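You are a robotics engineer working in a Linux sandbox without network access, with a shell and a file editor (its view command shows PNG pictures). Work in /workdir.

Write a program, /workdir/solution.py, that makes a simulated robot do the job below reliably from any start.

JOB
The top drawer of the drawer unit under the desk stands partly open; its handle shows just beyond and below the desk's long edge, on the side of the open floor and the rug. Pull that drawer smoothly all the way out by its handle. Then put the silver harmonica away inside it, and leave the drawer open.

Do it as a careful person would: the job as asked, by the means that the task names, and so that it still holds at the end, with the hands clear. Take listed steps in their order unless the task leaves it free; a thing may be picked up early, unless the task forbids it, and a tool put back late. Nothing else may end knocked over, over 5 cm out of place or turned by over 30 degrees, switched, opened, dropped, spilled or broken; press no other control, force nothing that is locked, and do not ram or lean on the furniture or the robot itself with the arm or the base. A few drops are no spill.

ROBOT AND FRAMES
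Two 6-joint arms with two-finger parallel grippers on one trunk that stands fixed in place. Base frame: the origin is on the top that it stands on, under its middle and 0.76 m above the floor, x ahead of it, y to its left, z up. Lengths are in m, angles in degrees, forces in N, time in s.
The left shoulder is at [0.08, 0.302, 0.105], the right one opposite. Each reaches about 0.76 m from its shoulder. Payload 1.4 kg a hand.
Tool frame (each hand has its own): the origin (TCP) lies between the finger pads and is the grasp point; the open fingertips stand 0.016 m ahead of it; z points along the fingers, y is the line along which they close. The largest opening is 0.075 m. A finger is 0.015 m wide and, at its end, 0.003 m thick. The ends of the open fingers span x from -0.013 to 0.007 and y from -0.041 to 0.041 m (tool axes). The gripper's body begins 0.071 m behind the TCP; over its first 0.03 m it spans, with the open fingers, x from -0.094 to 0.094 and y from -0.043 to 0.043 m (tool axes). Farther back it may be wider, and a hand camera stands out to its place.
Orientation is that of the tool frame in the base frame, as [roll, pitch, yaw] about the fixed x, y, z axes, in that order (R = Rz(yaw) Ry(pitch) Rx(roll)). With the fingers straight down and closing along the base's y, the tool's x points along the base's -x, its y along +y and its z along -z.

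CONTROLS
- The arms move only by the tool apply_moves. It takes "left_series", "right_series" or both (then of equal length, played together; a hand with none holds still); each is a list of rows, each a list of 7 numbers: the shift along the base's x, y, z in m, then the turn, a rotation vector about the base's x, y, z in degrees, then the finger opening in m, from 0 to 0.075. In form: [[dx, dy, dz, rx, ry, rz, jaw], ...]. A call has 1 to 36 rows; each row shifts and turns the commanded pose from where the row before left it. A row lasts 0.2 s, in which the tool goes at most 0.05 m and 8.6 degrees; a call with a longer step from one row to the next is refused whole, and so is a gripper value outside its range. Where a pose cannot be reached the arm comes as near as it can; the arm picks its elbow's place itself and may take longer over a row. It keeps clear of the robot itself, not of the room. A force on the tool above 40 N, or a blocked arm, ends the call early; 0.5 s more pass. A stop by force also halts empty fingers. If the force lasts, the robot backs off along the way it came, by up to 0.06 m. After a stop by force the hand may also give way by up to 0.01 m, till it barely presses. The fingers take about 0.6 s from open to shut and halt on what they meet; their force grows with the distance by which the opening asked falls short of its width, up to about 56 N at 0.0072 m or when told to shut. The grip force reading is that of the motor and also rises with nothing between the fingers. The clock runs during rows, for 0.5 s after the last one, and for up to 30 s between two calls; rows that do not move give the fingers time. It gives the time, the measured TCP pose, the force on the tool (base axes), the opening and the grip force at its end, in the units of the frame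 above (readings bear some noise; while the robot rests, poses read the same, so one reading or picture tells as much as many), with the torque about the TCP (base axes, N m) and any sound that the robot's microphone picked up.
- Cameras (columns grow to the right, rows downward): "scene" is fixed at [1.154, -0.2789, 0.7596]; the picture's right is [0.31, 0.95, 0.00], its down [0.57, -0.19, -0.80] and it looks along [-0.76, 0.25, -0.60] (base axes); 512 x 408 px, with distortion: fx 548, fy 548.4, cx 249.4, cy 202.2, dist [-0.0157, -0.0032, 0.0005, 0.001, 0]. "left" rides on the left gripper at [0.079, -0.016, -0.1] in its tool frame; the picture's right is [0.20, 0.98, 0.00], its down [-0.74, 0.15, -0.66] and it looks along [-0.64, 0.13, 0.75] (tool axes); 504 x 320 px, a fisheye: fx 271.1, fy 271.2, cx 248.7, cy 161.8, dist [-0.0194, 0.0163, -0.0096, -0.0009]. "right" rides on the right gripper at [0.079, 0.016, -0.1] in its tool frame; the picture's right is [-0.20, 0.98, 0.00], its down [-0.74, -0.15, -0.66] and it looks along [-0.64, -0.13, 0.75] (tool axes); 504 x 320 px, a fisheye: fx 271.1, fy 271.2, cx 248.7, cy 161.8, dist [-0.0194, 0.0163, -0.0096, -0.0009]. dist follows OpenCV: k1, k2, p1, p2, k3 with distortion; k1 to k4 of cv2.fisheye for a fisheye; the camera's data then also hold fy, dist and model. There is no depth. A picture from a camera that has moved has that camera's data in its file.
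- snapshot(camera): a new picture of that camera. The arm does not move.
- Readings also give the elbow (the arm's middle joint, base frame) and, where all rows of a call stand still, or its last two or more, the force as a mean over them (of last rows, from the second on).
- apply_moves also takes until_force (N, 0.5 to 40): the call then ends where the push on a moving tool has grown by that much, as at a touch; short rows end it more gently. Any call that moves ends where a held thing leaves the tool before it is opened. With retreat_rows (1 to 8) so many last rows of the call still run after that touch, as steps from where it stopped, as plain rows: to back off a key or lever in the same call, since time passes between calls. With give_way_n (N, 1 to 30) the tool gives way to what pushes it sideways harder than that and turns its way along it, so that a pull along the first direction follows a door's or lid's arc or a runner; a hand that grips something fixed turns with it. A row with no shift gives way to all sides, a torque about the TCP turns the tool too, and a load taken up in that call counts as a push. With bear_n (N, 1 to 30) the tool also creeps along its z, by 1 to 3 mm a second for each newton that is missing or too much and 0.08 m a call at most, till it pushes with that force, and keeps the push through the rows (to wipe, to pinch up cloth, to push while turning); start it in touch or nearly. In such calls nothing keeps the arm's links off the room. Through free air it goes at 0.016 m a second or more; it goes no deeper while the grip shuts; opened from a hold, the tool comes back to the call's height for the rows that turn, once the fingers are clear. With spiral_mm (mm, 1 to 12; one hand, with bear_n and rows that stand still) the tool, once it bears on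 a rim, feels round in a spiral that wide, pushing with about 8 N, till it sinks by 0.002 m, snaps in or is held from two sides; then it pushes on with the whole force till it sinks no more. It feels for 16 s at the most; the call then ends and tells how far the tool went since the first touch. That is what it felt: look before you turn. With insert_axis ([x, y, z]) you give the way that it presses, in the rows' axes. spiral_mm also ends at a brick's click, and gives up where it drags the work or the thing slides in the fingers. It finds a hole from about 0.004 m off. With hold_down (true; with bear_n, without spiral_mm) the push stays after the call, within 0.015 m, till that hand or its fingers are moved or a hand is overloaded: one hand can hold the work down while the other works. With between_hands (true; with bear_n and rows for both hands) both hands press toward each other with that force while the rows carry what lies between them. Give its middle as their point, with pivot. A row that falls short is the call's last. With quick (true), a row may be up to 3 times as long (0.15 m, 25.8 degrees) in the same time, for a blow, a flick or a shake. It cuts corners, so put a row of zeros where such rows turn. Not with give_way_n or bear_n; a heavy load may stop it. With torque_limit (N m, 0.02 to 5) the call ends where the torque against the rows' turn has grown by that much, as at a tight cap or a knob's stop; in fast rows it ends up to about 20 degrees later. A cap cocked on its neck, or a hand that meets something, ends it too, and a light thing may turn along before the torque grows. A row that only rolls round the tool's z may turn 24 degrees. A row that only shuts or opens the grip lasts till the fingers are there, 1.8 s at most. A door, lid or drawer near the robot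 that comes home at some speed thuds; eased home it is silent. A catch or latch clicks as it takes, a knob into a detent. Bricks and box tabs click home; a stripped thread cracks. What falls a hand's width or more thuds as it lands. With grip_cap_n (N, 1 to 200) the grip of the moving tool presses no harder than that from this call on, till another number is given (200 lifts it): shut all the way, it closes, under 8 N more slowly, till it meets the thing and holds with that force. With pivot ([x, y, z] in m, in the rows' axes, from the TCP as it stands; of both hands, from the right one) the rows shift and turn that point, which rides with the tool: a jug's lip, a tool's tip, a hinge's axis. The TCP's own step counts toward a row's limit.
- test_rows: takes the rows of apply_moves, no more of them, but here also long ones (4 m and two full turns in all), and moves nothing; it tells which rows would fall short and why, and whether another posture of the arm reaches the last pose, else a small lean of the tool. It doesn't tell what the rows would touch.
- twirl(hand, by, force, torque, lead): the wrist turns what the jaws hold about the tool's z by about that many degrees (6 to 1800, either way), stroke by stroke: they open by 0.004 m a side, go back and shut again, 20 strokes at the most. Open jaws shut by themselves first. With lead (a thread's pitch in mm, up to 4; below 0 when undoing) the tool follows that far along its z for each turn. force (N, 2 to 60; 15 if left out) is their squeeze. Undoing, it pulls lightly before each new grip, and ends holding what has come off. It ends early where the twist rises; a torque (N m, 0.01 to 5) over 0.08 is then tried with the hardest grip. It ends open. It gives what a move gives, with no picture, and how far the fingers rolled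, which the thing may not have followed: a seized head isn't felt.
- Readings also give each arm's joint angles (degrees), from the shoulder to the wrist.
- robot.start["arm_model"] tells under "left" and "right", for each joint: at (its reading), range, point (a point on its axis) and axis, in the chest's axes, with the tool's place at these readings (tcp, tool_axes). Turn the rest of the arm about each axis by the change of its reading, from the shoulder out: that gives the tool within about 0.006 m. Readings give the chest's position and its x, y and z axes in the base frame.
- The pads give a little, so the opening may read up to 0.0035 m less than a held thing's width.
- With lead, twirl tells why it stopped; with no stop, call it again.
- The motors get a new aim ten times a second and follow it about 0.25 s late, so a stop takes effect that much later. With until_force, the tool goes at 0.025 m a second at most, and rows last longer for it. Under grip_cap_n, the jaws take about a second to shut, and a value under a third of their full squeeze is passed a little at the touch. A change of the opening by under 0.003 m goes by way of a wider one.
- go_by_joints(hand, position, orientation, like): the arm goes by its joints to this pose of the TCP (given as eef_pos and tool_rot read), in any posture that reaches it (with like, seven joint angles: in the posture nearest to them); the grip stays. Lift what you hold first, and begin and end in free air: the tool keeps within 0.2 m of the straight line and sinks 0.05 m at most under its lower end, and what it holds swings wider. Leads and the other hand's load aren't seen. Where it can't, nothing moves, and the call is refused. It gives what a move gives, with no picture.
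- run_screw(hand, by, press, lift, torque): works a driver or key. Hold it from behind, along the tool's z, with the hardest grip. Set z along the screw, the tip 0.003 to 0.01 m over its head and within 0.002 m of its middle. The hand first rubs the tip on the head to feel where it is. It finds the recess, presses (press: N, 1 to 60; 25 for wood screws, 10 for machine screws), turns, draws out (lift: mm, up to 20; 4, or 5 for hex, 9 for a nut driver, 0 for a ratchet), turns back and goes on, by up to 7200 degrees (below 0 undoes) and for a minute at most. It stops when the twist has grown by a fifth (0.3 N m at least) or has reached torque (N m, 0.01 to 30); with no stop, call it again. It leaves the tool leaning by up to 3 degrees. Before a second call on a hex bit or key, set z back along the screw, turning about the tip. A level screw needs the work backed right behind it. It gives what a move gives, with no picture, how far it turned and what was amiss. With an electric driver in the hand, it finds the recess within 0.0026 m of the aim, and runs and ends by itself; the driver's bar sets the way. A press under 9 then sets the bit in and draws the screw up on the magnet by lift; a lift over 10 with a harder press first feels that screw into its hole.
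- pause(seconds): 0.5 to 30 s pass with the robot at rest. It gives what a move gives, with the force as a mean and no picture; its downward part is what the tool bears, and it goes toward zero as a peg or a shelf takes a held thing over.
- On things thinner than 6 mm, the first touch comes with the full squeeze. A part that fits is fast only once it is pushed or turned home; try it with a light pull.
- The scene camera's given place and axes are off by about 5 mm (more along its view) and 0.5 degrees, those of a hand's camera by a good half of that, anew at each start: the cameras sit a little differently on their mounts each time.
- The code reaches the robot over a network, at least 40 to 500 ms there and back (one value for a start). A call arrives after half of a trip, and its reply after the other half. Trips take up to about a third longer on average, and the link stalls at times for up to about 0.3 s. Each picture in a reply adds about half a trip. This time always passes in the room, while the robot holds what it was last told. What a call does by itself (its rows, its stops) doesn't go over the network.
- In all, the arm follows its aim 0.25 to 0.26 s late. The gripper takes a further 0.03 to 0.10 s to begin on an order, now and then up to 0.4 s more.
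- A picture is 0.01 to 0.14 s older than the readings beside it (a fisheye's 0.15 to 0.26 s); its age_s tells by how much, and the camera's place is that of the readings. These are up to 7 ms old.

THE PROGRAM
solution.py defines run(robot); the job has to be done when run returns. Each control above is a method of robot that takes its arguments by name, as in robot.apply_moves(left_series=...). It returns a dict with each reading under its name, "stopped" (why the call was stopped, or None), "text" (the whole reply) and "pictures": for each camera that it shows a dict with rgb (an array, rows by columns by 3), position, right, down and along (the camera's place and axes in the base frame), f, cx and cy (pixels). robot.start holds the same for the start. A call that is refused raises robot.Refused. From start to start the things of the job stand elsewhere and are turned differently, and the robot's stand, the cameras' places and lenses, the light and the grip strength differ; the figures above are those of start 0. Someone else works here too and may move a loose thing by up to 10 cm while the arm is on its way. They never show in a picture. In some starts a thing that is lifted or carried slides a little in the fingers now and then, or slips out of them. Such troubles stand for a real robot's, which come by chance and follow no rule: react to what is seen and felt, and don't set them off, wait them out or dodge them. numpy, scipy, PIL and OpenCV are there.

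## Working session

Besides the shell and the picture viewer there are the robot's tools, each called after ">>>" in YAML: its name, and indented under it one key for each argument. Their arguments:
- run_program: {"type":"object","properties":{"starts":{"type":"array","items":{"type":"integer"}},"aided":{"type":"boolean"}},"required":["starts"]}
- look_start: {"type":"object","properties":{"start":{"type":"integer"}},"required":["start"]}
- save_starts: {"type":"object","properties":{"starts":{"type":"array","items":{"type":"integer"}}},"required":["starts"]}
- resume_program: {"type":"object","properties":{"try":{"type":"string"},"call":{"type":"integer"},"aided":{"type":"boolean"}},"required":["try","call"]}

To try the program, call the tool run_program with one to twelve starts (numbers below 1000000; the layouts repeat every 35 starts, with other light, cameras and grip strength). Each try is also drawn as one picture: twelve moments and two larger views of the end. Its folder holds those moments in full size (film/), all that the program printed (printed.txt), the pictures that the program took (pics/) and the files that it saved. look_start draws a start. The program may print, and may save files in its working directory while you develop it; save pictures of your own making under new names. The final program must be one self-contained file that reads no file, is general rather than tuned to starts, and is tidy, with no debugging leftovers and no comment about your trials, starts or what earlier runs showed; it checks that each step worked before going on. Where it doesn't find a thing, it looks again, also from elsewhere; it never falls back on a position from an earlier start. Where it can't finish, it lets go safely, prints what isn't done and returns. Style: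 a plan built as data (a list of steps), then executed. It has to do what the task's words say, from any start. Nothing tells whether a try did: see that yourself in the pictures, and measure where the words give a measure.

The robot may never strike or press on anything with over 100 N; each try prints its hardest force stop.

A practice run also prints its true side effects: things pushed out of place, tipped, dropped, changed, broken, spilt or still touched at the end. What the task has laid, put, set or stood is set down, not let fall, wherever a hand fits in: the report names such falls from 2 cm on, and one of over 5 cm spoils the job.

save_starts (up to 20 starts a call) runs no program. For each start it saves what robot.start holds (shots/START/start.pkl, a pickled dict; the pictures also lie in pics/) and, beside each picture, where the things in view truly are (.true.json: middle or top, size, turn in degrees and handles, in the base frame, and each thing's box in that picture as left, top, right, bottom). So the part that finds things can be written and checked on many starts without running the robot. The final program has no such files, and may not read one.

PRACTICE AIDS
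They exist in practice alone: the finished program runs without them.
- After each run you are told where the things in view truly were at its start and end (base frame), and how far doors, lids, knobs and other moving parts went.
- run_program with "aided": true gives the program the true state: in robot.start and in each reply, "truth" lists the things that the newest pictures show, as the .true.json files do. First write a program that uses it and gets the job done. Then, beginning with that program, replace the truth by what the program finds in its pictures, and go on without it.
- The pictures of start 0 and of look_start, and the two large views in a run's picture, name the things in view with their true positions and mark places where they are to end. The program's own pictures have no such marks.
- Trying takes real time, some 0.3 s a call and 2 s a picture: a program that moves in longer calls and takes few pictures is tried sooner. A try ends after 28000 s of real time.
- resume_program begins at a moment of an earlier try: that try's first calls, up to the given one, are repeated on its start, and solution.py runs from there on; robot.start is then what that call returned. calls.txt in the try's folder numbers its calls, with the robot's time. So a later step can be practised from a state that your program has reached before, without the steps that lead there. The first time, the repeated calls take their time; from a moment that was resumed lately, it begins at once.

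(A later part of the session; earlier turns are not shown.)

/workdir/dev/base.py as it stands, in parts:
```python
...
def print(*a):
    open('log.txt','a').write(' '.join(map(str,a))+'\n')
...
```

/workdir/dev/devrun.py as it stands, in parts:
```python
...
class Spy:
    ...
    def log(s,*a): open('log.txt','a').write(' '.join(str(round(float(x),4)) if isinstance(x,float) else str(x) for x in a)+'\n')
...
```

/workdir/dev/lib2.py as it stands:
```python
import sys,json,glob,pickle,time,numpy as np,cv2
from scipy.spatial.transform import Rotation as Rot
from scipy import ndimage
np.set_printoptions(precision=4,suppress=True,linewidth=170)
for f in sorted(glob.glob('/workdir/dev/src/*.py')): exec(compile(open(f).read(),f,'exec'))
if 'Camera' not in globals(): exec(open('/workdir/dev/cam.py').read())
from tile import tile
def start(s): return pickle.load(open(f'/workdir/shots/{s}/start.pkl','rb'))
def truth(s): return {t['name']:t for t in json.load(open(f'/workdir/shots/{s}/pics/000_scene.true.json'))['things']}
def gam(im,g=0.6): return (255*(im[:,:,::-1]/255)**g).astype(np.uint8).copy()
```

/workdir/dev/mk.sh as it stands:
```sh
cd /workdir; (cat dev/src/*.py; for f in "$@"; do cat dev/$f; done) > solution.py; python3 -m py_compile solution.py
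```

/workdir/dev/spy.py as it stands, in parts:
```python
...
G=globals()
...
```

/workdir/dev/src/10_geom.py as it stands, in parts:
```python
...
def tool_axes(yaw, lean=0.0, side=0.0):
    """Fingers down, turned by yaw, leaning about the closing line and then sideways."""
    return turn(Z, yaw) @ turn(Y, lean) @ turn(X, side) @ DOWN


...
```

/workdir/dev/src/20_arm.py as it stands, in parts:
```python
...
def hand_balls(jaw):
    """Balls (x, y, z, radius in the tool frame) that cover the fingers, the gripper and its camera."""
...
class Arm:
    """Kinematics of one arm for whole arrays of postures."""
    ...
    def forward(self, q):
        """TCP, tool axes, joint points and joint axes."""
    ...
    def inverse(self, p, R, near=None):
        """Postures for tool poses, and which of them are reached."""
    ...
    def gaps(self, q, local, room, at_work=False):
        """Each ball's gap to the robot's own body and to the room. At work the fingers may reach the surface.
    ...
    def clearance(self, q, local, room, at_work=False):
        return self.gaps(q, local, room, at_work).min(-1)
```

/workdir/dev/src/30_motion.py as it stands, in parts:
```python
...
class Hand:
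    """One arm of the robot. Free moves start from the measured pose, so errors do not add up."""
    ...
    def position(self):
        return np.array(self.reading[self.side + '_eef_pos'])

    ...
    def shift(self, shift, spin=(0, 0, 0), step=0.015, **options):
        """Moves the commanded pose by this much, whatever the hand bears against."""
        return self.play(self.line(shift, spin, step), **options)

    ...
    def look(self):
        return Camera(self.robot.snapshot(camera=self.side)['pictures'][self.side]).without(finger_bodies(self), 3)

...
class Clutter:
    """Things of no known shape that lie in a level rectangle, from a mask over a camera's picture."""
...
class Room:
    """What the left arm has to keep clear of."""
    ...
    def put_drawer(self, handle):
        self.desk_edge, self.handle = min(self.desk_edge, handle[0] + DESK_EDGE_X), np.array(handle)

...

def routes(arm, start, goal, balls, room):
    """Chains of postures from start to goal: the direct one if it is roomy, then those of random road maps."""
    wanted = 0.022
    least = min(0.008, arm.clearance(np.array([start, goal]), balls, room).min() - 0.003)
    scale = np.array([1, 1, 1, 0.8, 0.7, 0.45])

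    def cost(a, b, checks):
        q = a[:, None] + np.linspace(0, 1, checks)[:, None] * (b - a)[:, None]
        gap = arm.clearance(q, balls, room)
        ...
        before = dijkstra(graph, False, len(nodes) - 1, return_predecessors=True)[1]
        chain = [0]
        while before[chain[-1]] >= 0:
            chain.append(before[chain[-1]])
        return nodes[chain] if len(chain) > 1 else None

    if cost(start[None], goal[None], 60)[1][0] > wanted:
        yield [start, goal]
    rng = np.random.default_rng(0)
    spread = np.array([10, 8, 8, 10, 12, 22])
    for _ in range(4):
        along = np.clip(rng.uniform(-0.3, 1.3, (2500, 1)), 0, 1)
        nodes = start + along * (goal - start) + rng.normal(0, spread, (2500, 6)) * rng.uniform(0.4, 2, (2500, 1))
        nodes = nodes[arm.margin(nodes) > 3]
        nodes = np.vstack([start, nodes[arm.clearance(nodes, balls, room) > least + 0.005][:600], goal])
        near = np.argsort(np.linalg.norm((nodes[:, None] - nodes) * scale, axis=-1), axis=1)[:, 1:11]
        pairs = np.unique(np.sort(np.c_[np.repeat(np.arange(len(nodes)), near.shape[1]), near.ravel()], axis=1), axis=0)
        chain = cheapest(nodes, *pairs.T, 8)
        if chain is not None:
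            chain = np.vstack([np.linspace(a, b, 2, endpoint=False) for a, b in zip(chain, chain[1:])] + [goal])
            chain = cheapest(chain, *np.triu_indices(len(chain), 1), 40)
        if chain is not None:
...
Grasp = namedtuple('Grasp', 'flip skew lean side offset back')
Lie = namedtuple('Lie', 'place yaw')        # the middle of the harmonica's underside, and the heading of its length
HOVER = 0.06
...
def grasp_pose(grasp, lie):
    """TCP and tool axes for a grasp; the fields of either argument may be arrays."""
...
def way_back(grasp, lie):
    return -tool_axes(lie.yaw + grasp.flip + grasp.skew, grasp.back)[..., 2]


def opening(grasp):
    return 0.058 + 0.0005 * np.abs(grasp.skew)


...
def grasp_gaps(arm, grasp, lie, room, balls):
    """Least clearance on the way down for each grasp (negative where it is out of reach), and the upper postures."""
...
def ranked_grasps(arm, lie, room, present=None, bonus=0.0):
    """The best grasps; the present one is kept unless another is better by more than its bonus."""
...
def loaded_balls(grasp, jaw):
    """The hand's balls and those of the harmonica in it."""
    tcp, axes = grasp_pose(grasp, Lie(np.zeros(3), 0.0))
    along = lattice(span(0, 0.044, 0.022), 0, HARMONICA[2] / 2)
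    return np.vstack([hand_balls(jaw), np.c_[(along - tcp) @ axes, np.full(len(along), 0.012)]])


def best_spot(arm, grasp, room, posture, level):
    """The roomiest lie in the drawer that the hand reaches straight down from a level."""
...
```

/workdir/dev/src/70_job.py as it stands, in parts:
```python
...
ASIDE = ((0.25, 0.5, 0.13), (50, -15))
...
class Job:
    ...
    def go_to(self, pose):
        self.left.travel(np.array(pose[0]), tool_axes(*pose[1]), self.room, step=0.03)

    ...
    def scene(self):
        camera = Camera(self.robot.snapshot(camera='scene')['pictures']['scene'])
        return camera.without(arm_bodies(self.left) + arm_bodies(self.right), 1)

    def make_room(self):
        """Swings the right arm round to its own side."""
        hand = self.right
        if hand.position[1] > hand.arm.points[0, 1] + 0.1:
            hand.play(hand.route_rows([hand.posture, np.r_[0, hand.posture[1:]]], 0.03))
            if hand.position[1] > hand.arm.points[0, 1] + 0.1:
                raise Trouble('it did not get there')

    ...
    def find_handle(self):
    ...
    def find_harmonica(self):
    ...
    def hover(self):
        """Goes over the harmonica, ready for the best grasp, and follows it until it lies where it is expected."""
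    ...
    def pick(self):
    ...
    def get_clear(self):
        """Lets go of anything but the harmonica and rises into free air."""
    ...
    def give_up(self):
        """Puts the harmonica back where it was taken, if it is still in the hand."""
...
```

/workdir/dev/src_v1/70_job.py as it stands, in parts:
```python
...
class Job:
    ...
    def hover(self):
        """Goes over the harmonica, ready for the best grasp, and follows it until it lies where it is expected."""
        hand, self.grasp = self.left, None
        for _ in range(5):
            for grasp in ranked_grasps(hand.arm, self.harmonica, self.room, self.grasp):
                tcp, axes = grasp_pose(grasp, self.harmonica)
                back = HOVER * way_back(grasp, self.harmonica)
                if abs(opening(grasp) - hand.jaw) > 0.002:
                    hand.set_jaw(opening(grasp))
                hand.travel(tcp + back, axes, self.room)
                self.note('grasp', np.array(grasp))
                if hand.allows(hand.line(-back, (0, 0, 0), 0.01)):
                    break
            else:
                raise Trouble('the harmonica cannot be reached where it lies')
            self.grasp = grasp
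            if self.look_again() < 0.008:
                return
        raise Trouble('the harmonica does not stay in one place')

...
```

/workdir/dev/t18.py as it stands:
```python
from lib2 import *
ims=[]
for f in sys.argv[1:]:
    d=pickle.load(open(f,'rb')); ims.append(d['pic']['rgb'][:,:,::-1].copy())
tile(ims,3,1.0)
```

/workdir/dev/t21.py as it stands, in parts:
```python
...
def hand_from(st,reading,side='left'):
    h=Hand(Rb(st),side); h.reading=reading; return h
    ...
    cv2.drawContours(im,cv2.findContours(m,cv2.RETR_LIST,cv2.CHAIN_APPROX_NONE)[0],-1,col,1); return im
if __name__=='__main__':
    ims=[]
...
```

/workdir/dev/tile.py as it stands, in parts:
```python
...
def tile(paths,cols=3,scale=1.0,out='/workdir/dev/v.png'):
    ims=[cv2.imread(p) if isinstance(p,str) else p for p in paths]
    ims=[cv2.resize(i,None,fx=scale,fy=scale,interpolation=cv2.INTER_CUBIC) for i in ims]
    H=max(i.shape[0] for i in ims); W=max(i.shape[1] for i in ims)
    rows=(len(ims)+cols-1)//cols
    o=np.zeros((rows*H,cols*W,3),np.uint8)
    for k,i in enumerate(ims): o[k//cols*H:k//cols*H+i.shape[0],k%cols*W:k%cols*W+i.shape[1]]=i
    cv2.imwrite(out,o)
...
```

```bash
cd /workdir/dev; grep -E '^(4[6-9]|5[0-5]|7[0-7]) ' ../runs/014_start0/moves.txt | cut -c1-220; cd ../runs/014_start0; ls s05* s07* s08*; cd ../../dev; python3 t18.py ../runs/014_start0/{s047_left,s053_left,s069_left,s075_left,s080_scene,s083_left}.pkl
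```

```text
46 pick left t=81.7 n=5 d=[-0.0008  0.0082 -0.0223] p=[0.0372, 0.135, 0.0572] F=[0.4, -1.1, 0.3] T=[0.07, -0.02, -0.03] w=0.0576 g=0.0 r=[179.8, -0.2, 146.5] q=[85.8, -16.2, 0.0, 134.0, 62.4, 90.0, 52.4] 
48 pick left t=83.4 n=3 d=[-0.0005 -0.0026 -0.0042] p=[0.0363, 0.133, 0.0529] F=[0.2, 0.9, 1.0] T=[0.04, 0.0, -0.04] w=0.0576 g=0.0 r=[179.9, -0.1, 147.5] q=[85.9, -15.8, 0.0, 134.7, 61.2, 90.0, 53.4] 
49 pick left t=86.5 n=15 d=[ 0.0004 -0.0006 -0.0499] p=[0.0364, 0.1333, 0.018] F=[-0.1, -2.4, 2.0] T=[0.04, -0.02, -0.02] w=0.0576 g=0.1 r=[179.9, -0.1, 147.7] q=[85.8, -12.7, 0.0, 140.9, 52.0, 90.0, 53.5] stopped in row
50 pick left t=87.8 n=3 d=[0.    0.    0.002] p=[0.0362, 0.1327, 0.0188] F=[1.0, -0.9, -1.7] T=[0.01, 0.0, -0.05] w=0.0576 g=0.0 r=[180.0, -0.1, 147.5] q=[86.0, -12.8, 0.0, 140.8, 52.0, 90.0, 53.5] 
51 pick left t=90.0 n=3 d=[0. 0. 0.] p=[0.0361, 0.132, 0.02] F=[0.3, 0.7, 0.6] T=[0.0, 0.03, -0.02] w=0.0275 g=31.1 r=[-179.7, 0.1, 147.6] q=[86.0, -13.2, 0.0, 140.7, 52.1, 90.0, 53.6] 
52 pick left t=92.3 n=7 d=[0.    0.    0.044] p=[0.0363, 0.1323, 0.0625] F=[0.3, -1.1, 1.0] T=[0.05, 0.03, 0.01] w=0.0 g=30.6 r=[-179.7, 0.2, 147.7] q=[85.9, -16.7, 0.0, 133.0, 63.3, 89.9, 53.6] stopped in row 7 (left ha
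54 trouble left t=93.7 n=3 d=[0. 0. 0.] p=[0.0362, 0.1323, 0.0626] F=[0.4, 0.1, 0.4] T=[0.0, -0.03, 0.01] w=0.0 g=30.7 r=[-179.7, 0.2, 147.7] q=[85.9, -16.7, 0.0, 133.0, 63.3, 89.9, 53.6] 
55 trouble left t=95.2 n=3 d=[0. 0. 0.] p=[0.0362, 0.1324, 0.0626] F=[0.1, -1.3, 0.5] T=[0.0, 0.02, 0.03] w=0.0099 g=0.0 r=[-179.7, 0.2, 147.7] q=[85.9, -16.7, 0.0, 133.0, 63.3, 89.9, 53.6] 
70 pick left t=119.6 n=3 d=[ 0.0028 -0.0029 -0.0044] p=[0.0374, 0.1314, 0.0532] F=[-0.1, -0.5, 1.8] T=[0.04, -0.02, 0.06] w=0.0574 g=0.1 r=[179.9, -0.2, 149.6] q=[85.3, -15.6, 0.0, 134.5, 61.3, 89.9, 54.9] 
71 pick left t=122.7 n=15 d=[-0.0002  0.0002 -0.0502] p=[0.0375, 0.1304, 0.0177] F=[-1.1, -0.5, 2.2] T=[0.01, -0.15, -0.04] w=0.0574 g=0.0 r=[180.0, -0.2, 149.5] q=[85.3, -12.3, 0.0, 140.7, 51.8, 89.9, 54.9] stopped in r
72 pick left t=123.9 n=3 d=[0.    0.    0.002] p=[0.0372, 0.1298, 0.0192] F=[-0.4, 1.0, -1.1] T=[-0.05, 0.01, 0.05] w=0.0574 g=0.1 r=[180.0, -0.1, 149.3] q=[85.4, -12.4, 0.0, 140.4, 52.0, 89.9, 54.7] 
73 pick left t=126.1 n=3 d=[0. 0. 0.] p=[0.0375, 0.1302, 0.0195] F=[0.1, 0.2, 0.1] T=[0.02, 0.0, 0.0] w=0.0276 g=32.9 r=[-179.9, -0.1, 149.3] q=[85.3, -12.6, 0.0, 140.5, 52.1, 89.9, 54.6] 
74 pick left t=129.1 n=7 d=[0.     0.     0.0445] p=[0.0373, 0.1303, 0.0636] F=[0.0, 0.6, 0.1] T=[-0.02, 0.0, 0.01] w=0.0 g=42.9 r=[-180.0, -0.1, 149.1] q=[85.5, -16.1, 0.0, 132.4, 63.7, 89.9, 54.5] stopped in row 7 (lef
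76 trouble left t=130.6 n=3 d=[0. 0. 0.] p=[0.0373, 0.1304, 0.0636] F=[0.9, -0.4, 0.0] T=[0.02, -0.01, -0.03] w=0.0 g=42.3 r=[-180.0, -0.1, 149.1] q=[85.5, -16.1, 0.0, 132.4, 63.7, 89.9, 54.5] 
77 trouble left t=132.0 n=3 d=[0. 0. 0.] p=[0.0373, 0.1304, 0.0636] F=[-0.4, 0.8, 0.5] T=[0.03, 0.0, 0.05] w=0.0099 g=0.0 r=[-180.0, -0.1, 149.1] q=[85.5, -16.1, 0.0, 132.4, 63.7, 89.9, 54.5] 
s053_left.pkl
s058_scene.pkl
s075_left.pkl
s080_scene.pkl
s083_left.pkl
s086_left.pkl
s089_left.pkl
```

View /workdir/dev/v.png

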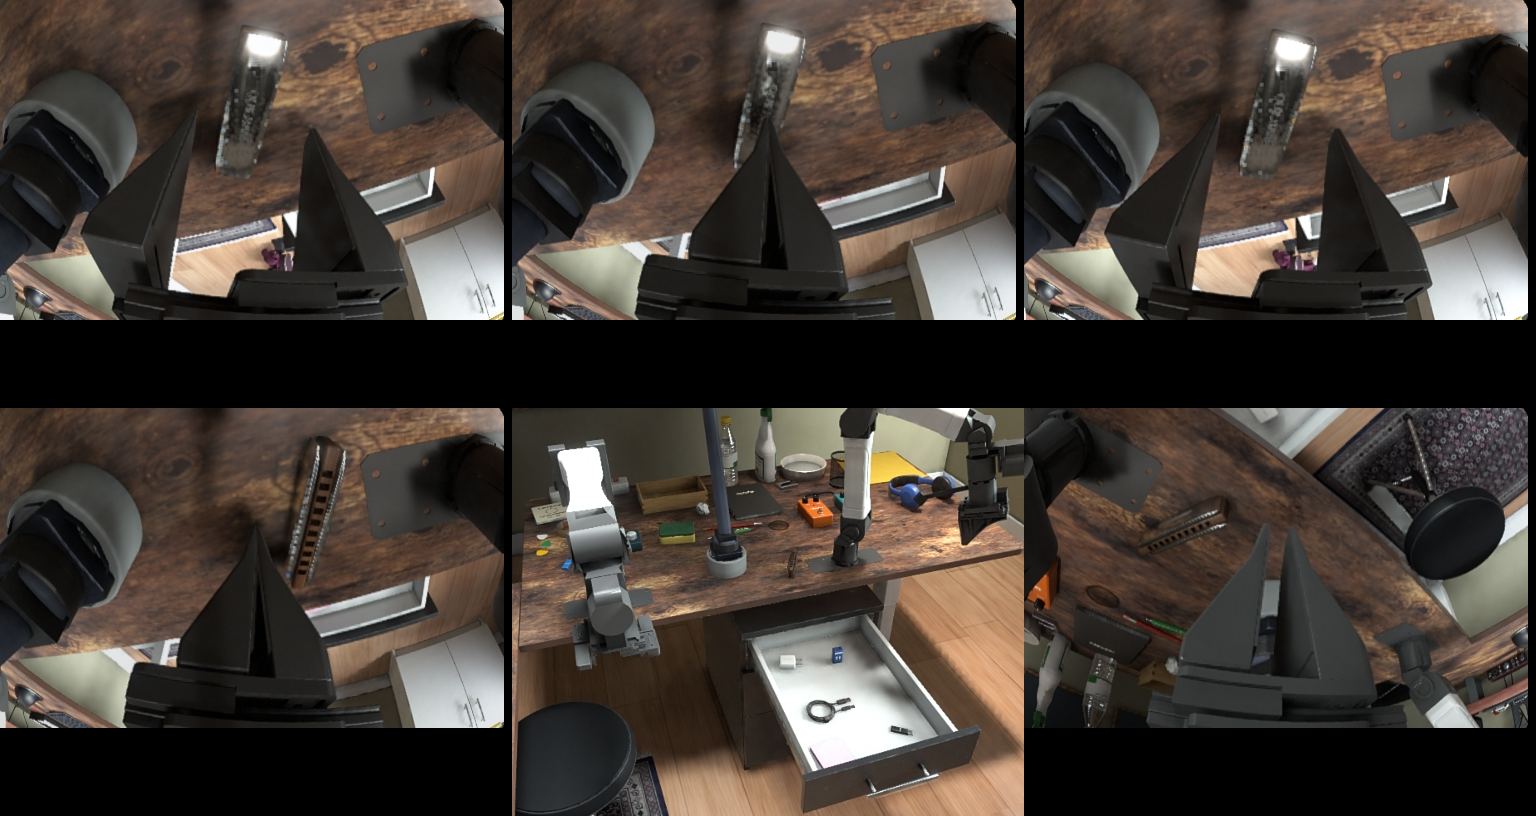

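```bash
cd /workdir; sed -n '44,56p' runs/014_start0/calls.txt | cut -c1-200; cat > dev/p1.py <<'E'
def run(robot):
    spy=Spy(robot); h=Hand(spy,'left'); h.jaw=0.0
    h.look()
    for i in range(6):
        s=h.shift(0.012*Z,step=0.004); print(i,h.position[2],h.width,h.reading['left_grip_force'],s and s[:70]); h.look()
        if s: break
E
sh dev/mk.sh devrun.py p1.py
```

```text
44 79.5 s test_rows
45 79.7 s snapshot
46 81.7 s apply_moves
47 81.9 s snapshot
48 83.4 s apply_moves
49 86.5 s apply_moves
50 87.8 s apply_moves
51 90.0 s apply_moves
52 92.3 s apply_moves
53 92.4 s snapshot
54 93.7 s apply_moves
55 95.2 s apply_moves
56 95.3 s test_rows
```

>>> resume_program:
  try: "014_start0"
  call: 51
  aided: true

```text
start 0: the program ran to its end; ended at 100 s after 13 calls; force stops 0; side effects: none; picture: runs/015_start0/film.png
truly, at the start (base frame, m): top pedestal drawer middle [0.087, 0.22, -0.257], slid to 0.21 (shut 0.0, open 0.455); harmonica middle [0.036, 0.125, 0.011], turned -35.0 degrees; top pedestal drawer inside top [0.027, 0.22, -0.27], turned 90.0 degrees; forward arrow key middle [0.435, -0.614, 0.009], slid to -0.0 (shut 0.0, open 0.002); down arrow key middle [0.453, -0.613, 0.009], slid to -0.0 (shut 0.0, open 0.002); back arrow key middle [0.471, -0.611, 0.009], slid to -0.0 (shut 0.0, open 0.002); menu key middle [0.49, -0.61, 0.009], slid to -0.0 (shut 0.0, open 0.002); second alt key middle [0.51, -0.608, 0.009], slid to -0.0 (shut 0.0, open 0.002); second shift key middle [0.443, -0.632, 0.01], slid to -0.0 (shut 0.0, open 0.002); up arrow key middle [0.468, -0.63, 0.01], slid to -0.0 (shut 0.0, open 0.002); slash key middle [0.487, -0.628, 0.01], slid to -0.0 (shut 0.0, open 0.002); full stop key middle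 [0.505, -0.627, 0.01], slid to -0.0 (shut 0.0, open 0.002); comma key middle [0.523, -0.626, 0.01], slid to -0.0 (shut 0.0, open 0.002); space key middle [0.57, -0.604, 0.009], slid to -0.0 (shut 0.0, open 0.002); computer mouse middle [0.303, -0.643, 0.023], turned -172.0 degrees; enter key middle [0.449, -0.65, 0.012], slid to -0.0 (shut 0.0, open 0.002)
truly, at the end (base frame, m): top pedestal drawer middle [0.332, 0.22, -0.257], slid to 0.4548 (shut 0.0, open 0.455); harmonica middle [0.036, 0.125, 0.011], turned -35.0 degrees; top pedestal drawer inside top [0.272, 0.22, -0.27], turned 90.0 degrees; pen middle [-0.16, 0.05, 0.005], turned -84.0 degrees; pencil middle [-0.2, 0.07, 0.004], turned -96.0 degrees; drive pedal middle [-0.18, 0.315, 0.018], turned 90.0 degrees; drive gain knob middle [-0.216, 0.298, 0.043], turned to 135.0 degrees (shut 0.0, open 270.0); forward arrow key middle [0.435, -0.614, 0.009], slid to -0.0 (shut 0.0, open 0.002); down arrow key middle [0.453, -0.613, 0.009], slid to -0.0 (shut 0.0, open 0.002); back arrow key middle [0.471, -0.611, 0.009], slid to -0.0 (shut 0.0, open 0.002); sponge middle [-0.19, -0.09, 0.016]; menu key middle [0.49, -0.61, 0.009], slid to -0.0 (shut 0.0, open 0.002); drive tone knob middle [-0.216, 0.332, 0.043], turned to 135.0 degrees (shut 0.0, open 270.0); second alt key middle [0.51, -0.608, 0.009], slid to -0.0 (shut 0.0, open 0.002); second shift key middle [0.443, -0.632, 0.01], slid to -0.0 (shut 0.0, open 0.002); up arrow key middle [0.468, -0.63, 0.01], slid to -0.0 (shut 0.0, open 0.002)
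truly, parts that move: top pedestal drawer slides from 0 (shut) to 455 (open) mm: 210 at the start, 209.9 to 455 on the way, 454.8 at the end; forward arrow key slides from 0 (shut) to 2 (open) mm: -0 at the start, -0 to -0 on the way, -0 at the end; down arrow key slides from 0 (shut) to 2 (open) mm: -0 at the start, -0 to -0 on the way, -0 at the end; back arrow key slides from 0 (shut) to 2 (open) mm: -0 at the start, -0 to -0 on the way, -0 at the end; menu key slides from 0 (shut) to 2 (open) mm: -0 at the start, -0 to -0 on the way, -0 at the end; second alt key slides from 0 (shut) to 2 (open) mm: -0 at the start, -0 to -0 on the way, -0 at the end; second shift key slides from 0 (shut) to 2 (open) mm: -0 at the start, -0 to -0 on the way, -0 at the end; up arrow key slides from 0 (shut) to 2 (open) mm: -0 at the start, -0 to -0 on the way, -0 at the end
0 0.067 0.0 43.0 None
1 0.0788 0.0 43.1 None
2 0.0912 0.0 43.4 None
3 0.1032 0.0 43.1 None
4 0.1148 0.0 43.1 None
5 0.1273 0.0 43.9 None
```

```bash
cd /workdir/runs; head -3 015_start0/calls.txt; tail -16 015_start0/calls.txt | head -6; cut -c1-200 015_start0/moves.txt | head -2; ls 015_start0; head -3 014_start0/calls.txt; python3 - <<'E'
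import pickle
d=pickle.load(open('/workdir/runs/015_start0/s001_left.pkl','rb')); print({k:v for k,v in d['reading'].items() if 'left' in k or k in('time','stopped')})
E
cd ../dev; python3 t18.py ../runs/015_start0/s00[13]_left.pkl
```

```text
1 0.1 s snapshot
2 1.9 s apply_moves
3 2.0 s test_rows
49 84.2 s apply_moves
50 85.5 s apply_moves
51 88.5 s apply_moves
52 88.7 s snapshot
53 90.4 s apply_moves
54 90.5 s snapshot
2 start left t=90.4 n=5 d=[0.    0.    0.012] p=[0.0608, 0.132, 0.067] F=[-1.0, -0.8, -2.0] T=[-0.04, -0.05, -0.01] w=0.0 g=43.0 r=[177.1, 0.1, 146.2] q=[80.8, -13.5, 0.0, 129.8, 65.8, 92.1, 47.0] 
4 start left t=92.2 n=5 d=[0.    0.    0.012] p=[0.0607, 0.1318, 0.0788] F=[0.0, 0.0, -1.4] T=[0.01, 0.01, -0.01] w=0.0 g=43.1 r=[177.1, 0.1, 146.2] q=[80.8, -14.0, 0.0, 127.4, 68.6, 92.1, 47.0] 
calls.txt
film
film.png
moves.txt
pics
printed.txt
s001_left.pkl
s003_left.pkl
s005_left.pkl
s007_left.pkl
s009_left.pkl
s011_left.pkl
s013_left.pkl
solution.py
1 0.1 s snapshot
2 1.9 s apply_moves
3 2.0 s test_rows
{'stopped': None, 'time': 88.5, 'left_eef_pos': [0.0606, 0.1323, 0.0554], 'left_tool_rot': [177.1, 0.1, 146.2], 'left_wrist_force': [0.2, -0.6, -0.5], 'left_mean force': [0.14, -0.16, 0.19], 'left_wrist_torque': [-0.01, 0.04, 0.01], 'left_grip_width': 0.0, 'left_grip_force': 42.8, 'left_joint angles': [80.8, -12.9, 0.0, 132.0, 63.0, 92.1, 47.1], 'left_elbow': [0.0584, 0.3378, 0.363], "left joints allow a turn about the tool's z of": [180.0, -70.0]}
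```

View /workdir/dev/v.png

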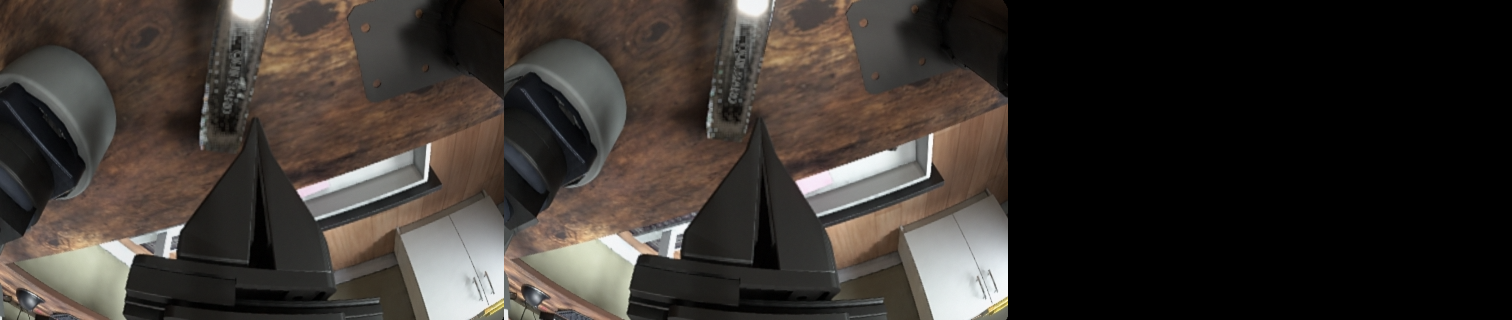

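```bash
cd /workdir
cat > dev/p2.py <<'E'
def run(robot):
    spy=SPY[0]=Spy(robot); job=Job(spy); h=job.left
    job.make_room(); job.find_handle(); job.go_to(ASIDE); job.drawer_before=job.scene()
    def slow():
        (way,level)=job.way_out; job.way_out=Z,-np.inf
        spy.tag='lift'; h.look()
        for i in range(6):
            s=h.shift(0.012*way,step=0.004); h.look(); t=spy.truth['harmonica']
            spy.log(' lift',spy.n,h.position[2],h.width,h.reading['left_grip_force'],t['centre'],t.get('tilt'),s and s[:70])
            if s: break
    for k in range(3):
        try:
            spy.tag='find'; job.find_harmonica(); job.hover()
            job.withdraw=slow; job.pick(); del job.withdraw
            job.give_up()
        except Trouble as e:
            spy.log('TROUBLE',e); job.__dict__.pop('withdraw',0); job.get_clear()
E
sh dev/mk.sh devrun.py spy.py p2.py
```

```text
(no output)
```

>>> run_program:
  starts: [0]
  aided: true

```text
start 0: the program ran to its end; ended at 159 s after 97 calls; force stops 0; side effects: pedestal drawer3 was not taken as far as it goes; picture: runs/016_start0/film.png
truly, at the start (base frame, m): top pedestal drawer middle [0.087, 0.22, -0.257], slid to 0.21 (shut 0.0, open 0.455); harmonica middle [0.036, 0.125, 0.011], turned -35.0 degrees; top pedestal drawer inside top [0.027, 0.22, -0.27], turned 90.0 degrees; forward arrow key middle [0.435, -0.614, 0.009], slid to -0.0 (shut 0.0, open 0.002); down arrow key middle [0.453, -0.613, 0.009], slid to -0.0 (shut 0.0, open 0.002); back arrow key middle [0.471, -0.611, 0.009], slid to -0.0 (shut 0.0, open 0.002); menu key middle [0.49, -0.61, 0.009], slid to -0.0 (shut 0.0, open 0.002); second alt key middle [0.51, -0.608, 0.009], slid to -0.0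 (shut 0.0, open 0.002); second shift key middle [0.443, -0.632, 0.01], slid to -0.0 (shut 0.0, open 0.002); up arrow key middle [0.468, -0.63, 0.01], slid to -0.0 (shut 0.0, open 0.002); slash key middle [0.487, -0.628, 0.01], slid to -0.0 (shut 0.0, open 0.002); full stop key middle [0.505, -0.627, 0.01], slid to -0.0 (shut 0.0, open 0.002); comma key middle [0.523, -0.626, 0.01], slid to -0.0 (shut 0.0, open 0.002); space key middle [0.57, -0.604, 0.009], slid to -0.0 (shut 0.0, open 0.002); computer mouse middle [0.303, -0.643, 0.023], turned -172.0 degrees; enter key middle [0.449, -0.65, 0.012], slid to -0.0 (shut 0.0, open 0.002)
truly, at the end (base frame, m): top pedestal drawer middle [0.087, 0.22, -0.257], slid to 0.21 (shut 0.0, open 0.455); harmonica middle [-0.003, 0.171, 0.011], turned -38.0 degrees; top pedestal drawer inside top [0.027, 0.22, -0.27], turned 90.0 degrees; forward arrow key middle [0.435, -0.614, 0.009], slid to -0.0 (shut 0.0, open 0.002); down arrow key middle [0.453, -0.613, 0.009], slid to -0.0 (shut 0.0, open 0.002); back arrow key middle [0.471, -0.611, 0.009], slid to -0.0 (shut 0.0, open 0.002); menu key middle [0.49, -0.61, 0.009], slid to -0.0 (shut 0.0, open 0.002); second alt key middle [0.51, -0.608, 0.009], slid to -0.0 (shut 0.0, open 0.002); second shift key middle [0.443, -0.632, 0.01], slid to -0.0 (shut 0.0, open 0.002); up arrow key middle [0.468, -0.63, 0.01], slid to -0.0 (shut 0.0, open 0.002); slash key middle [0.487, -0.628, 0.01], slid to -0.0 (shut 0.0, open 0.002); full stop key middle [0.505, -0.627, 0.01], slid to -0.0 (shut 0.0, open 0.002); comma key middle [0.523, -0.626, 0.01], slid to -0.0 (shut 0.0, open 0.002); space key middle [0.57, -0.604, 0.009], slid to -0.0 (shut 0.0, open 0.002); computer mouse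 middle [0.303, -0.643, 0.023], turned -172.0 degrees; enter key middle [0.449, -0.65, 0.012], slid to -0.0 (shut 0.0, open 0.002)
truly, parts that move: top pedestal drawer slides from 0 (shut) to 455 (open) mm: 210 at the start, 210 to 210 on the way, 210 at the end; forward arrow key slides from 0 (shut) to 2 (open) mm: -0 at the start, -0 to -0 on the way, -0 at the end; down arrow key slides from 0 (shut) to 2 (open) mm: -0 at the start, -0 to -0 on the way, -0 at the end; back arrow key slides from 0 (shut) to 2 (open) mm: -0 at the start, -0 to -0 on the way, -0 at the end; menu key slides from 0 (shut) to 2 (open) mm: -0 at the start, -0 to -0 on the way, -0 at the end; second alt key slides from 0 (shut) to 2 (open) mm: -0 at the start, -0 to -0 on the way, -0 at the end; second shift key slides from 0 (shut) to 2 (open) mm: -0 at the start, -0 to -0 on the way, -0 at the end; up arrow key slides from 0 (shut) to 2 (open) mm: -0 at the start, -0 to -0 on the way, -0 at the end
```

```bash
cd /workdir/runs; grep -v 'z -0.27\|locate_handle' 016_start0/log.txt | cut -c1-170
```

```text
   locate_harmonica scene 7 z 0.0 err [ 5 -1] 1 sc 1.51 [0.036, 0.125, 0.011] -35.0
   ranked_grasps [180.   0.   0.   0.   0.   0.] gap [23]
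   locate_harmonica fish 12 z 0.0 err [ 33 -12] -2 sc 0.94 [-0.018, 0.181, 0.011] -35.0
TROUBLE it is not where it was seen before
   locate_harmonica scene 16 z 0.0 err [ 8 -3] 1 sc 1.44 [-0.018, 0.181, 0.011] -35.0
   ranked_grasps [ 0.    8.   12.    0.    0.01  6.  ] gap [22]
   locate_harmonica fish 22 z 0.0 err [16 -6] -1 sc 1.73 [-0.018, 0.181, 0.011] -35.0
   ranked_grasps [ 0.    8.   12.   -7.    0.02  6.  ] gap [22]
   locate_harmonica fish 26 z 0.0 err [11 -3] 1 sc 1.59 [-0.018, 0.181, 0.011] -35.0
   ranked_grasps [ 0.    8.   12.   -7.    0.02  6.  ] gap [26]
   locate_harmonica fish 30 z 0.0 err [12 -2] -2 sc 1.57 [-0.018, 0.181, 0.011] -35.0
   locate_harmonica fish 32 z 0.0 err [18 -5] 3 sc 1.74 [-0.018, 0.181, 0.011] -35.0
   touch_down [-2  0  5]
 lift 39 0.0397 0.0279 30.8 [-0.018, 0.179, 0.022] 4 None
 lift 41 0.0514 0.0279 30.3 [-0.019, 0.18, 0.033] 4 None
 lift 43 0.0633 0.0279 29.6 [-0.021, 0.18, 0.045] 4 None
 lift 45 0.0753 0.0279 30.3 [-0.022, 0.18, 0.057] 4 None
 lift 47 0.0873 0.0279 31.1 [-0.023, 0.181, 0.069] 4 None
 lift 49 0.0995 0.0279 30.0 [-0.025, 0.182, 0.082] 4 None
   check_hold 0.0279
   touch_down [3 0 7]
   check_hold 0.0273
   locate_harmonica scene 60 z 0.0 err [ 5 -2] 1 sc 1.44 [-0.013, 0.18, 0.011] -33.0
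   ranked_grasps [ 0.    0.   12.    0.    0.02 26.  ] gap [24]
   locate_harmonica fish 66 z 0.0 err [10 -5] -4 sc 1.44 [-0.013, 0.18, 0.011] -33.0
   ranked_grasps [ 0.    0.   12.    0.    0.02 26.  ] gap [17]
   locate_harmonica fish 70 z 0.0 err [ 7 -5] -1 sc 1.44 [-0.013, 0.18, 0.011] -33.0
   locate_harmonica fish 72 z 0.0 err [13 -6] -4 sc 1.56 [-0.013, 0.18, 0.011] -33.0
   touch_down [-5  4  1]
 lift 79 0.0349 0.0274 31.0 [-0.018, 0.178, 0.021] 0 None
 lift 81 0.046 0.0274 30.3 [-0.023, 0.181, 0.032] 0 None
 lift 83 0.0571 0.0274 30.3 [-0.028, 0.184, 0.041] 2 None
 lift 85 0.0673 0.0274 31.1 [-0.032, 0.186, 0.052] 2 None
 lift 87 0.0788 0.0274 30.8 [-0.037, 0.189, 0.063] 2 None
 lift 89 0.0895 0.0274 30.9 [-0.042, 0.192, 0.074] 2 None
   check_hold 0.0274
   touch_down [ 5 -2  4]
   check_hold 0.0274
```

```bash
cd /workdir/dev; grep -E '^(5[4-7]) ' ../runs/014_start8/moves.txt | cut -c1-250; cat > t30.py <<'E'
from t21 import *
def room_from(run,handle):
    room=Room(); room.put_drawer(np.array(handle)-[0.245,0,0]); room.handle=np.array(handle)
    for k,v in pickle.load(open(f'../runs/{run}/clutter.pk','rb')).items():
        c=Clutter.__new__(Clutter); c.__dict__.update(v); room.clutter[k]=c
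    return room
if __name__=='__main__':
    st=start(8); L=hand_from(st,st); A=L.arm; room=room_from('014_start8',(0.58,0.171,-0.244)); room.misreading=np.array([0.015,-0.012,0])
    line=[l for l in open('../runs/014_start8/moves.txt') if l.startswith('56 ')][0]
    q0=np.array(eval(line.split('q=')[1].split(']')[0]+']'))[Arm.JOINTS]
    g=Grasp(180,0,22,0,0,11); level=A.forward(q0)[0][2]
    t0=time.time(); spot=best_spot(A,g,room,q0,level); print(spot,time.time()-t0)
    tcp,ax=grasp_pose(g,spot); q1,ok=A.inverse(np.r_[tcp[:2],level],ax); B=loaded_balls(g,0.028)
    print(q0,q1,ok); qs=np.linspace(q0,q1,15); G=A.gaps(qs,B,room); print((1000*G.min(1)).round(),G.argmin(1),len(B))
    t0=time.time(); print([np.round(r) for r in routes(A,q0,q1,B,room)][:1],time.time()-t0)
    ims=[cv2.resize(((c.free==0)*255).astype(np.uint8),None,fx=3,fy=3,interpolation=0)[...,None].repeat(3,2) for r in ('014_start8','014_start0') for c in room_from(r,(0.58,0.171,-0.244)).clutter.values()]
    tile(ims,4)
E
python3 t30.py
```

```text
54 pick left t=100.9 n=3 d=[0.    0.    0.002] p=[-0.0787, 0.2499, 0.0343] F=[0.9, -0.3, -1.6] T=[0.02, 0.06, 0.0] w=0.0625 g=0.1 r=[-172.7, -22.1, 45.8] q=[144.7, 6.0, 0.0, 128.2, 66.3, 78.9, 9.9] 
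55 pick left t=103.4 n=3 d=[0. 0. 0.] p=[-0.078, 0.2508, 0.035] F=[-0.4, -1.6, -0.5] T=[0.04, 0.03, -0.02] w=0.0279 g=30.8 r=[-172.9, -22.1, 46.1] q=[144.7, 5.7, 0.0, 128.3, 66.5, 79.0, 10.2] 
56 pick left t=105.3 n=6 d=[-0.0044 -0.0044  0.0318] p=[-0.0845, 0.2448, 0.0647] F=[-0.5, 0.4, -1.9] T=[0.01, 0.01, 0.01] w=0.0279 g=30.7 r=[-172.8, -21.5, 46.2] q=[144.4, 3.8, 0.0, 122.4, 73.6, 79.0, 10.0] 
Lie(place=array([ 0.28 ,  0.276, -0.27 ]), yaw=np.float64(150.0)) 0.8917615413665771
[144.4   3.8 122.4  73.6  79.   10. ] [ 13.8272  19.5438 103.2258  78.4509  95.9861 -15.0499] True
[ 35.  38.  15. -18. -48. -14. -16.  20.  23.  39.  40.  40.  48.  58.  66.] [ 6 51 51 51 48 24 32 32 47 47 47 47 47 47 47] 48
[] 8.151021003723145
```

View /workdir/dev/v.png

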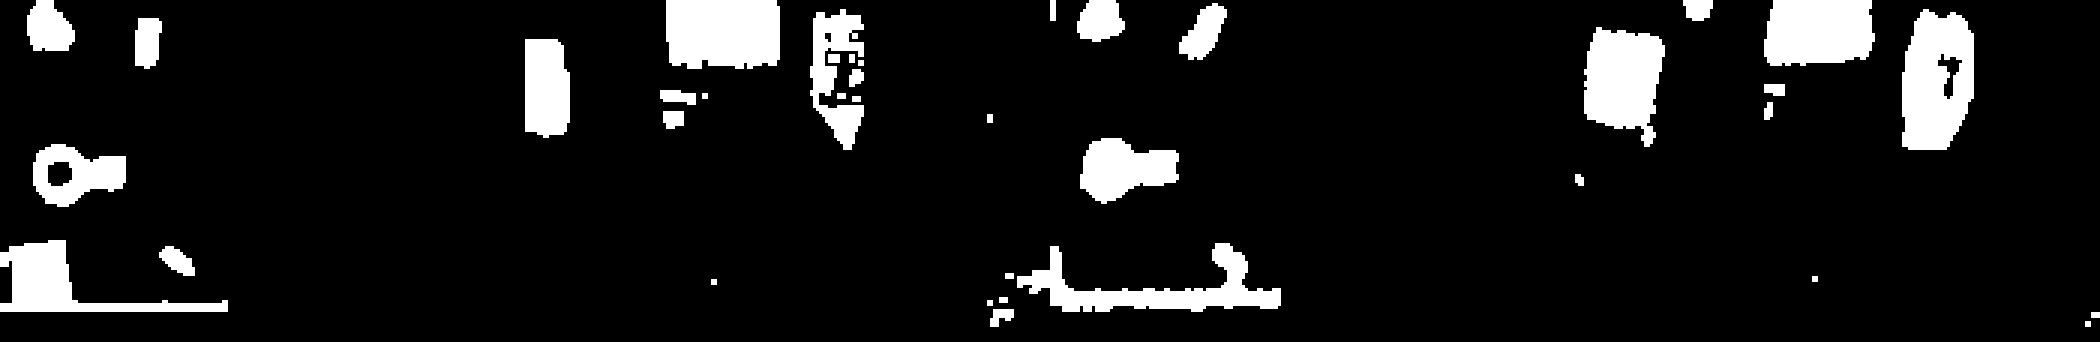

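```bash
cd /workdir/dev; python3 - <<'E'
def sub(f,a,b,n=1):
    s=open(f).read(); assert a in s,(f,a); open(f,'w').write(s.replace(a,b,n))
sub('src/30_motion.py','''    rng = np.random.default_rng(0)
    spread = np.array([10, 8, 8, 10, 12, 22])
    for _ in range(4):
        along = np.clip(rng.uniform(-0.3, 1.3, (2500, 1)), 0, 1)
        nodes = start + along * (goal - start) + rng.normal(0, spread, (2500, 6)) * rng.uniform(0.4, 2, (2500, 1))
''','''    for _ in range(5):
        nodes = start + np.clip(RANDOM.uniform(-0.2, 1.2, (2500, 1)), 0, 1) * (goal - start)
        nodes[:, 1:5] += np.clip(RANDOM.uniform(-0.5, 1.5, (2500, 1)), 0, 1) * (FOLDED - nodes[:, 1:5])
        nodes += RANDOM.normal(0, (10, 6, 6, 8, 8, 25), (2500, 6)) * RANDOM.uniform(0.4, 2, (2500, 1))
''')
sub('src/30_motion.py','''def routes(arm''','''FOLDED = np.array([-20.0, 130.0, 68.0, 90.0])      # the middle joints with which the hand passes by the trunk
RANDOM = np.random.default_rng(0)


def routes(arm''')
E
cat > t31.py <<'E'
from t30 import *
def bench(s,lie,room,A,verbose=True):
    t0=time.time(); gs=ranked_grasps(A,lie,room)
    if not gs: print(s,lie.place[:2],round(lie.yaw),'NO GRASP'); return
    g=gs[0]; gap=grasp_gaps(A,Grasp(*np.array(g)[:,None]),lie,room,hand_balls(opening(g)))[0][0]
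    qa=A.inverse(np.array(ASIDE[0]),tool_axes(*ASIDE[1]))[0]; tcp,ax=grasp_pose(g,lie); b=way_back(g,lie)
    qh=A.inverse(tcp+HOVER*b,ax)[0]; out=[]
    ql=A.inverse(tcp+0.045*b,ax)[0]; g2=g._replace(skew=0.,side=0.); level=(tcp+0.045*b)[2]
    try: spot=best_spot(A,g2,room,ql,level)
    except Trouble: print(s,np.array(g),'NO SPOT'); return
    t2,a2=grasp_pose(g2,spot); qs,ok=A.inverse(np.r_[t2[:2],level],a2)
    for a,c,B in ((qa,qh,hand_balls(opening(g))),(ql,qs,loaded_balls(g2,0.028)),(ql,qa,hand_balls(0.01))):
        t1=time.time(); r=next(routes(A,a,c,B,room),None)
        if r is None: out.append('FAIL'); continue
        q=np.vstack([np.linspace(u,v,20) for u,v in zip(r,r[1:])]); p=A.forward(q)[0]
        out.append(f'gap {1000*A.clearance(q,B,room).min():.0f} z {1000*p[:,2].max():.0f} n{len(r)} {time.time()-t1:.1f}s')
    print(s,lie.place[:2].round(3),round(lie.yaw),np.array(g).round(2).tolist(),f'{1000*gap:.0f} |',' | '.join(out),'' if ok else 'UNREACH',(1000*(spot.place-room.handle)[:2]).round(),spot.yaw,flush=True)
if __name__=='__main__':
  for s in range(int(sys.argv[1]),25,2):
    st=start(s); A=Arm(st,'left'); T=np.array(truth(s)['top pedestal drawer']['handles'][0]); H=truth(s)['harmonica']
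    room=room_from('014_start0',T+[0.245,0,0]); sh=T[:2]-[0.328,0.22]
    for c in room.clutter.values(): c.corner=c.corner+sh
    bench(s,Lie(np.array(H['centre'])*[1,1,0],H['yaw']),room,A)
E
(OMP_NUM_THREADS=1 python3 t31.py 0 > o0.txt & OMP_NUM_THREADS=1 python3 t31.py 1 > o1.txt; wait); sort -n o0.txt o1.txt
```

```text
0 [0.036 0.125] -35 [0.0, 0.0, 12.0, 0.0, 0.01, 6.0] 20 | gap 24 z 130 n2 0.0s | gap 21 z 66 n3 2.9s | gap 30 z 130 n2 0.0s  [-285.   90.] 345.0
1 [0.106 0.051] -178 [180.0, 0.0, 22.0, 0.0, 0.0, -9.0] 31 | gap 33 z 130 n2 0.0s | gap 9 z 67 n4 2.8s | gap 36 z 130 n2 0.0s  [-300.   90.] 165.0
2 [0.044 0.133] -65 [0.0, 8.0, -12.0, 0.0, 0.0, -6.0] 17 | gap 28 z 130 n2 0.0s | gap 12 z 74 n5 3.3s | gap 33 z 130 n2 0.0s  [-180.  -15.] 0.0
3 [-0.011  0.113] 129 [0.0, 0.0, 0.0, 0.0, 0.0, 0.0] 25 | gap 20 z 130 n6 4.4s | gap 16 z 70 n3 3.1s | gap 20 z 130 n5 3.4s  [-255.   90.] 255.0
4 [0.02  0.113] -59 [180.0, 8.0, 0.0, -7.0, 0.0, 20.0] 16 | gap 18 z 130 n6 4.2s | gap 23 z 95 n4 2.8s | gap 21 z 130 n5 3.2s  [-255.   90.] 75.0
5 [0.019 0.136] -124 [0.0, -32.0, 0.0, 7.0, 0.0, 0.0] 16 | gap 20 z 130 n5 3.8s | gap 13 z 75 n4 3.6s | gap 21 z 130 n6 4.1s  [-255.   90.] 315.0
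6 [0.028 0.134] 70 [180.0, 24.0, -24.0, 7.0, -0.03, 8.0] 14 | gap 17 z 130 n4 3.5s | gap 16 z 65 n5 3.4s | gap 17 z 130 n6 3.9s  [-195.   15.] 135.0
7 [0.058 0.114] -84 [0.0, 16.0, -35.0, 7.0, 0.0, 2.5] 15 | gap 21 z 130 n4 3.0s | gap 20 z 65 n3 2.9s | gap 20 z 130 n4 2.9s  [-240.   90.] 45.0
8 [-0.057  0.254] -147 [0.0, 24.0, 22.0, -7.0, -0.02, 11.0] 16 | gap 17 z 130 n6 4.0s | gap 18 z 104 n4 4.2s | gap 16 z 130 n5 3.8s  [-285.   90.] 345.0
9 [0.11  0.131] 122 [180.0, 8.0, -24.0, 7.0, 0.0, 8.0] 16 | gap 24 z 130 n2 0.0s | gap 24 z 94 n2 0.0s | gap 24 z 130 n2 0.0s  [-180.  -15.] 195.0
10 [0.03  0.187] -91 [0.0, 16.0, 12.0, -7.0, 0.02, 6.0] 10 | gap 18 z 130 n5 3.0s | gap -4 z 97 n4 2.6s | gap 24 z 130 n2 0.0s  [-285.   90.] 345.0
11 [0.085 0.157] -35 [0.0, 0.0, 12.0, 0.0, 0.02, 6.0] 26 | gap 34 z 130 n2 0.0s | gap 5 z 70 n3 2.6s | gap 36 z 130 n2 0.0s  [-285.   90.] 345.0
12 [-0.017  0.171] 3 [180.0, 0.0, 0.0, -7.0, 0.0, 0.0] 25 | gap 20 z 130 n4 3.3s | gap 12 z 111 n6 2.9s | gap 19 z 130 n6 3.3s  [-255.   90.] 135.0
13 [0.114 0.165] 26 [0.0, 0.0, 12.0, 0.0, 0.03, 6.0] 26 | gap 33 z 130 n2 0.0s | gap 26 z 80 n2 0.0s | gap 42 z 130 n2 0.0s  [-285.   90.] 345.0
14 [0.098 0.16 ] 16 [0.0, -8.0, 12.0, 0.0, 0.03, 6.0] 20 | gap 28 z 130 n2 0.0s | gap 12 z 73 n3 2.2s | gap 34 z 130 n2 0.0s  [-285.   90.] 345.0
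15 [0.065 0.166] -144 [0.0, 0.0, 12.0, 7.0, 0.03, 26.0] 9 | gap 12 z 130 n7 3.2s | gap 6 z 156 n5 4.0s | gap 14 z 130 n8 3.5s  [-285.   90.] 345.0
16 [0.072 0.117] -56 [0.0, -8.0, -24.0, 7.0, -0.01, 8.0] 19 | gap 24 z 130 n2 0.0s | gap 24 z 86 n2 0.0s | gap 24 z 130 n2 0.0s  [-180.    0.] 30.0
17 [-0.025  0.211] 151 [0.0, 0.0, -12.0, -7.0, 0.02, 14.0] 18 | gap 22 z 130 n5 4.0s | gap 12 z 90 n6 3.3s | gap 22 z 130 n4 3.8s  [-195.   15.] 300.0
18 [0.028 0.178] -136 [0.0, -8.0, 22.0, 0.0, 0.01, 11.0] 17 | gap 19 z 130 n5 3.7s | gap -13 z 100 n7 3.9s | gap 21 z 130 n6 4.0s  [-300.  105.] 330.0
19 [-0.034  0.137] 16 [180.0, 0.0, 12.0, -7.0, 0.0, 6.0] 21 | gap 17 z 130 n6 3.1s | gap 15 z 110 n5 3.6s | gap 19 z 130 n5 3.6s  [-270.   90.] 150.0
20 [0.054 0.114] -139 [0.0, 8.0, -24.0, -7.0, 0.01, 8.0] 15 | gap 31 z 130 n2 0.0s | gap 15 z 74 n4 2.9s | gap 28 z 130 n2 0.0s  [-195.    0.] 300.0
21 [-0.032  0.169] 171 [0.0, 0.0, -12.0, 0.0, 0.0, -6.0] 23 | gap 22 z 130 n5 3.9s | gap 20 z 103 n5 3.2s | gap 22 z 130 n4 3.7s  [-180.  -15.] 300.0
22 [0.098 0.044] 71 [180.0, -8.0, -35.0, -7.0, -0.01, 2.5] 19 | gap 28 z 130 n2 0.0s | gap 12 z 65 n3 2.2s | gap 30 z 130 n2 0.0s  [-180.  -15.] 120.0
23 [-0.019  0.121] -94 [0.0, 0.0, -24.0, 7.0, 0.0, 8.0] 23 | gap 20 z 130 n5 3.2s | gap 9 z 92 n6 2.8s | gap 20 z 130 n6 3.4s  [-180.  -15.] 15.0
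24 [0.098 0.178] -146 [180.0, -24.0, 32.0, 7.0, -0.03, 16.0] 18 | gap 33 z 130 n2 0.0s | gap -6 z 67 n3 2.4s | gap 33 z 130 n2 0.0s  [-180.  -45.] 270.0
```

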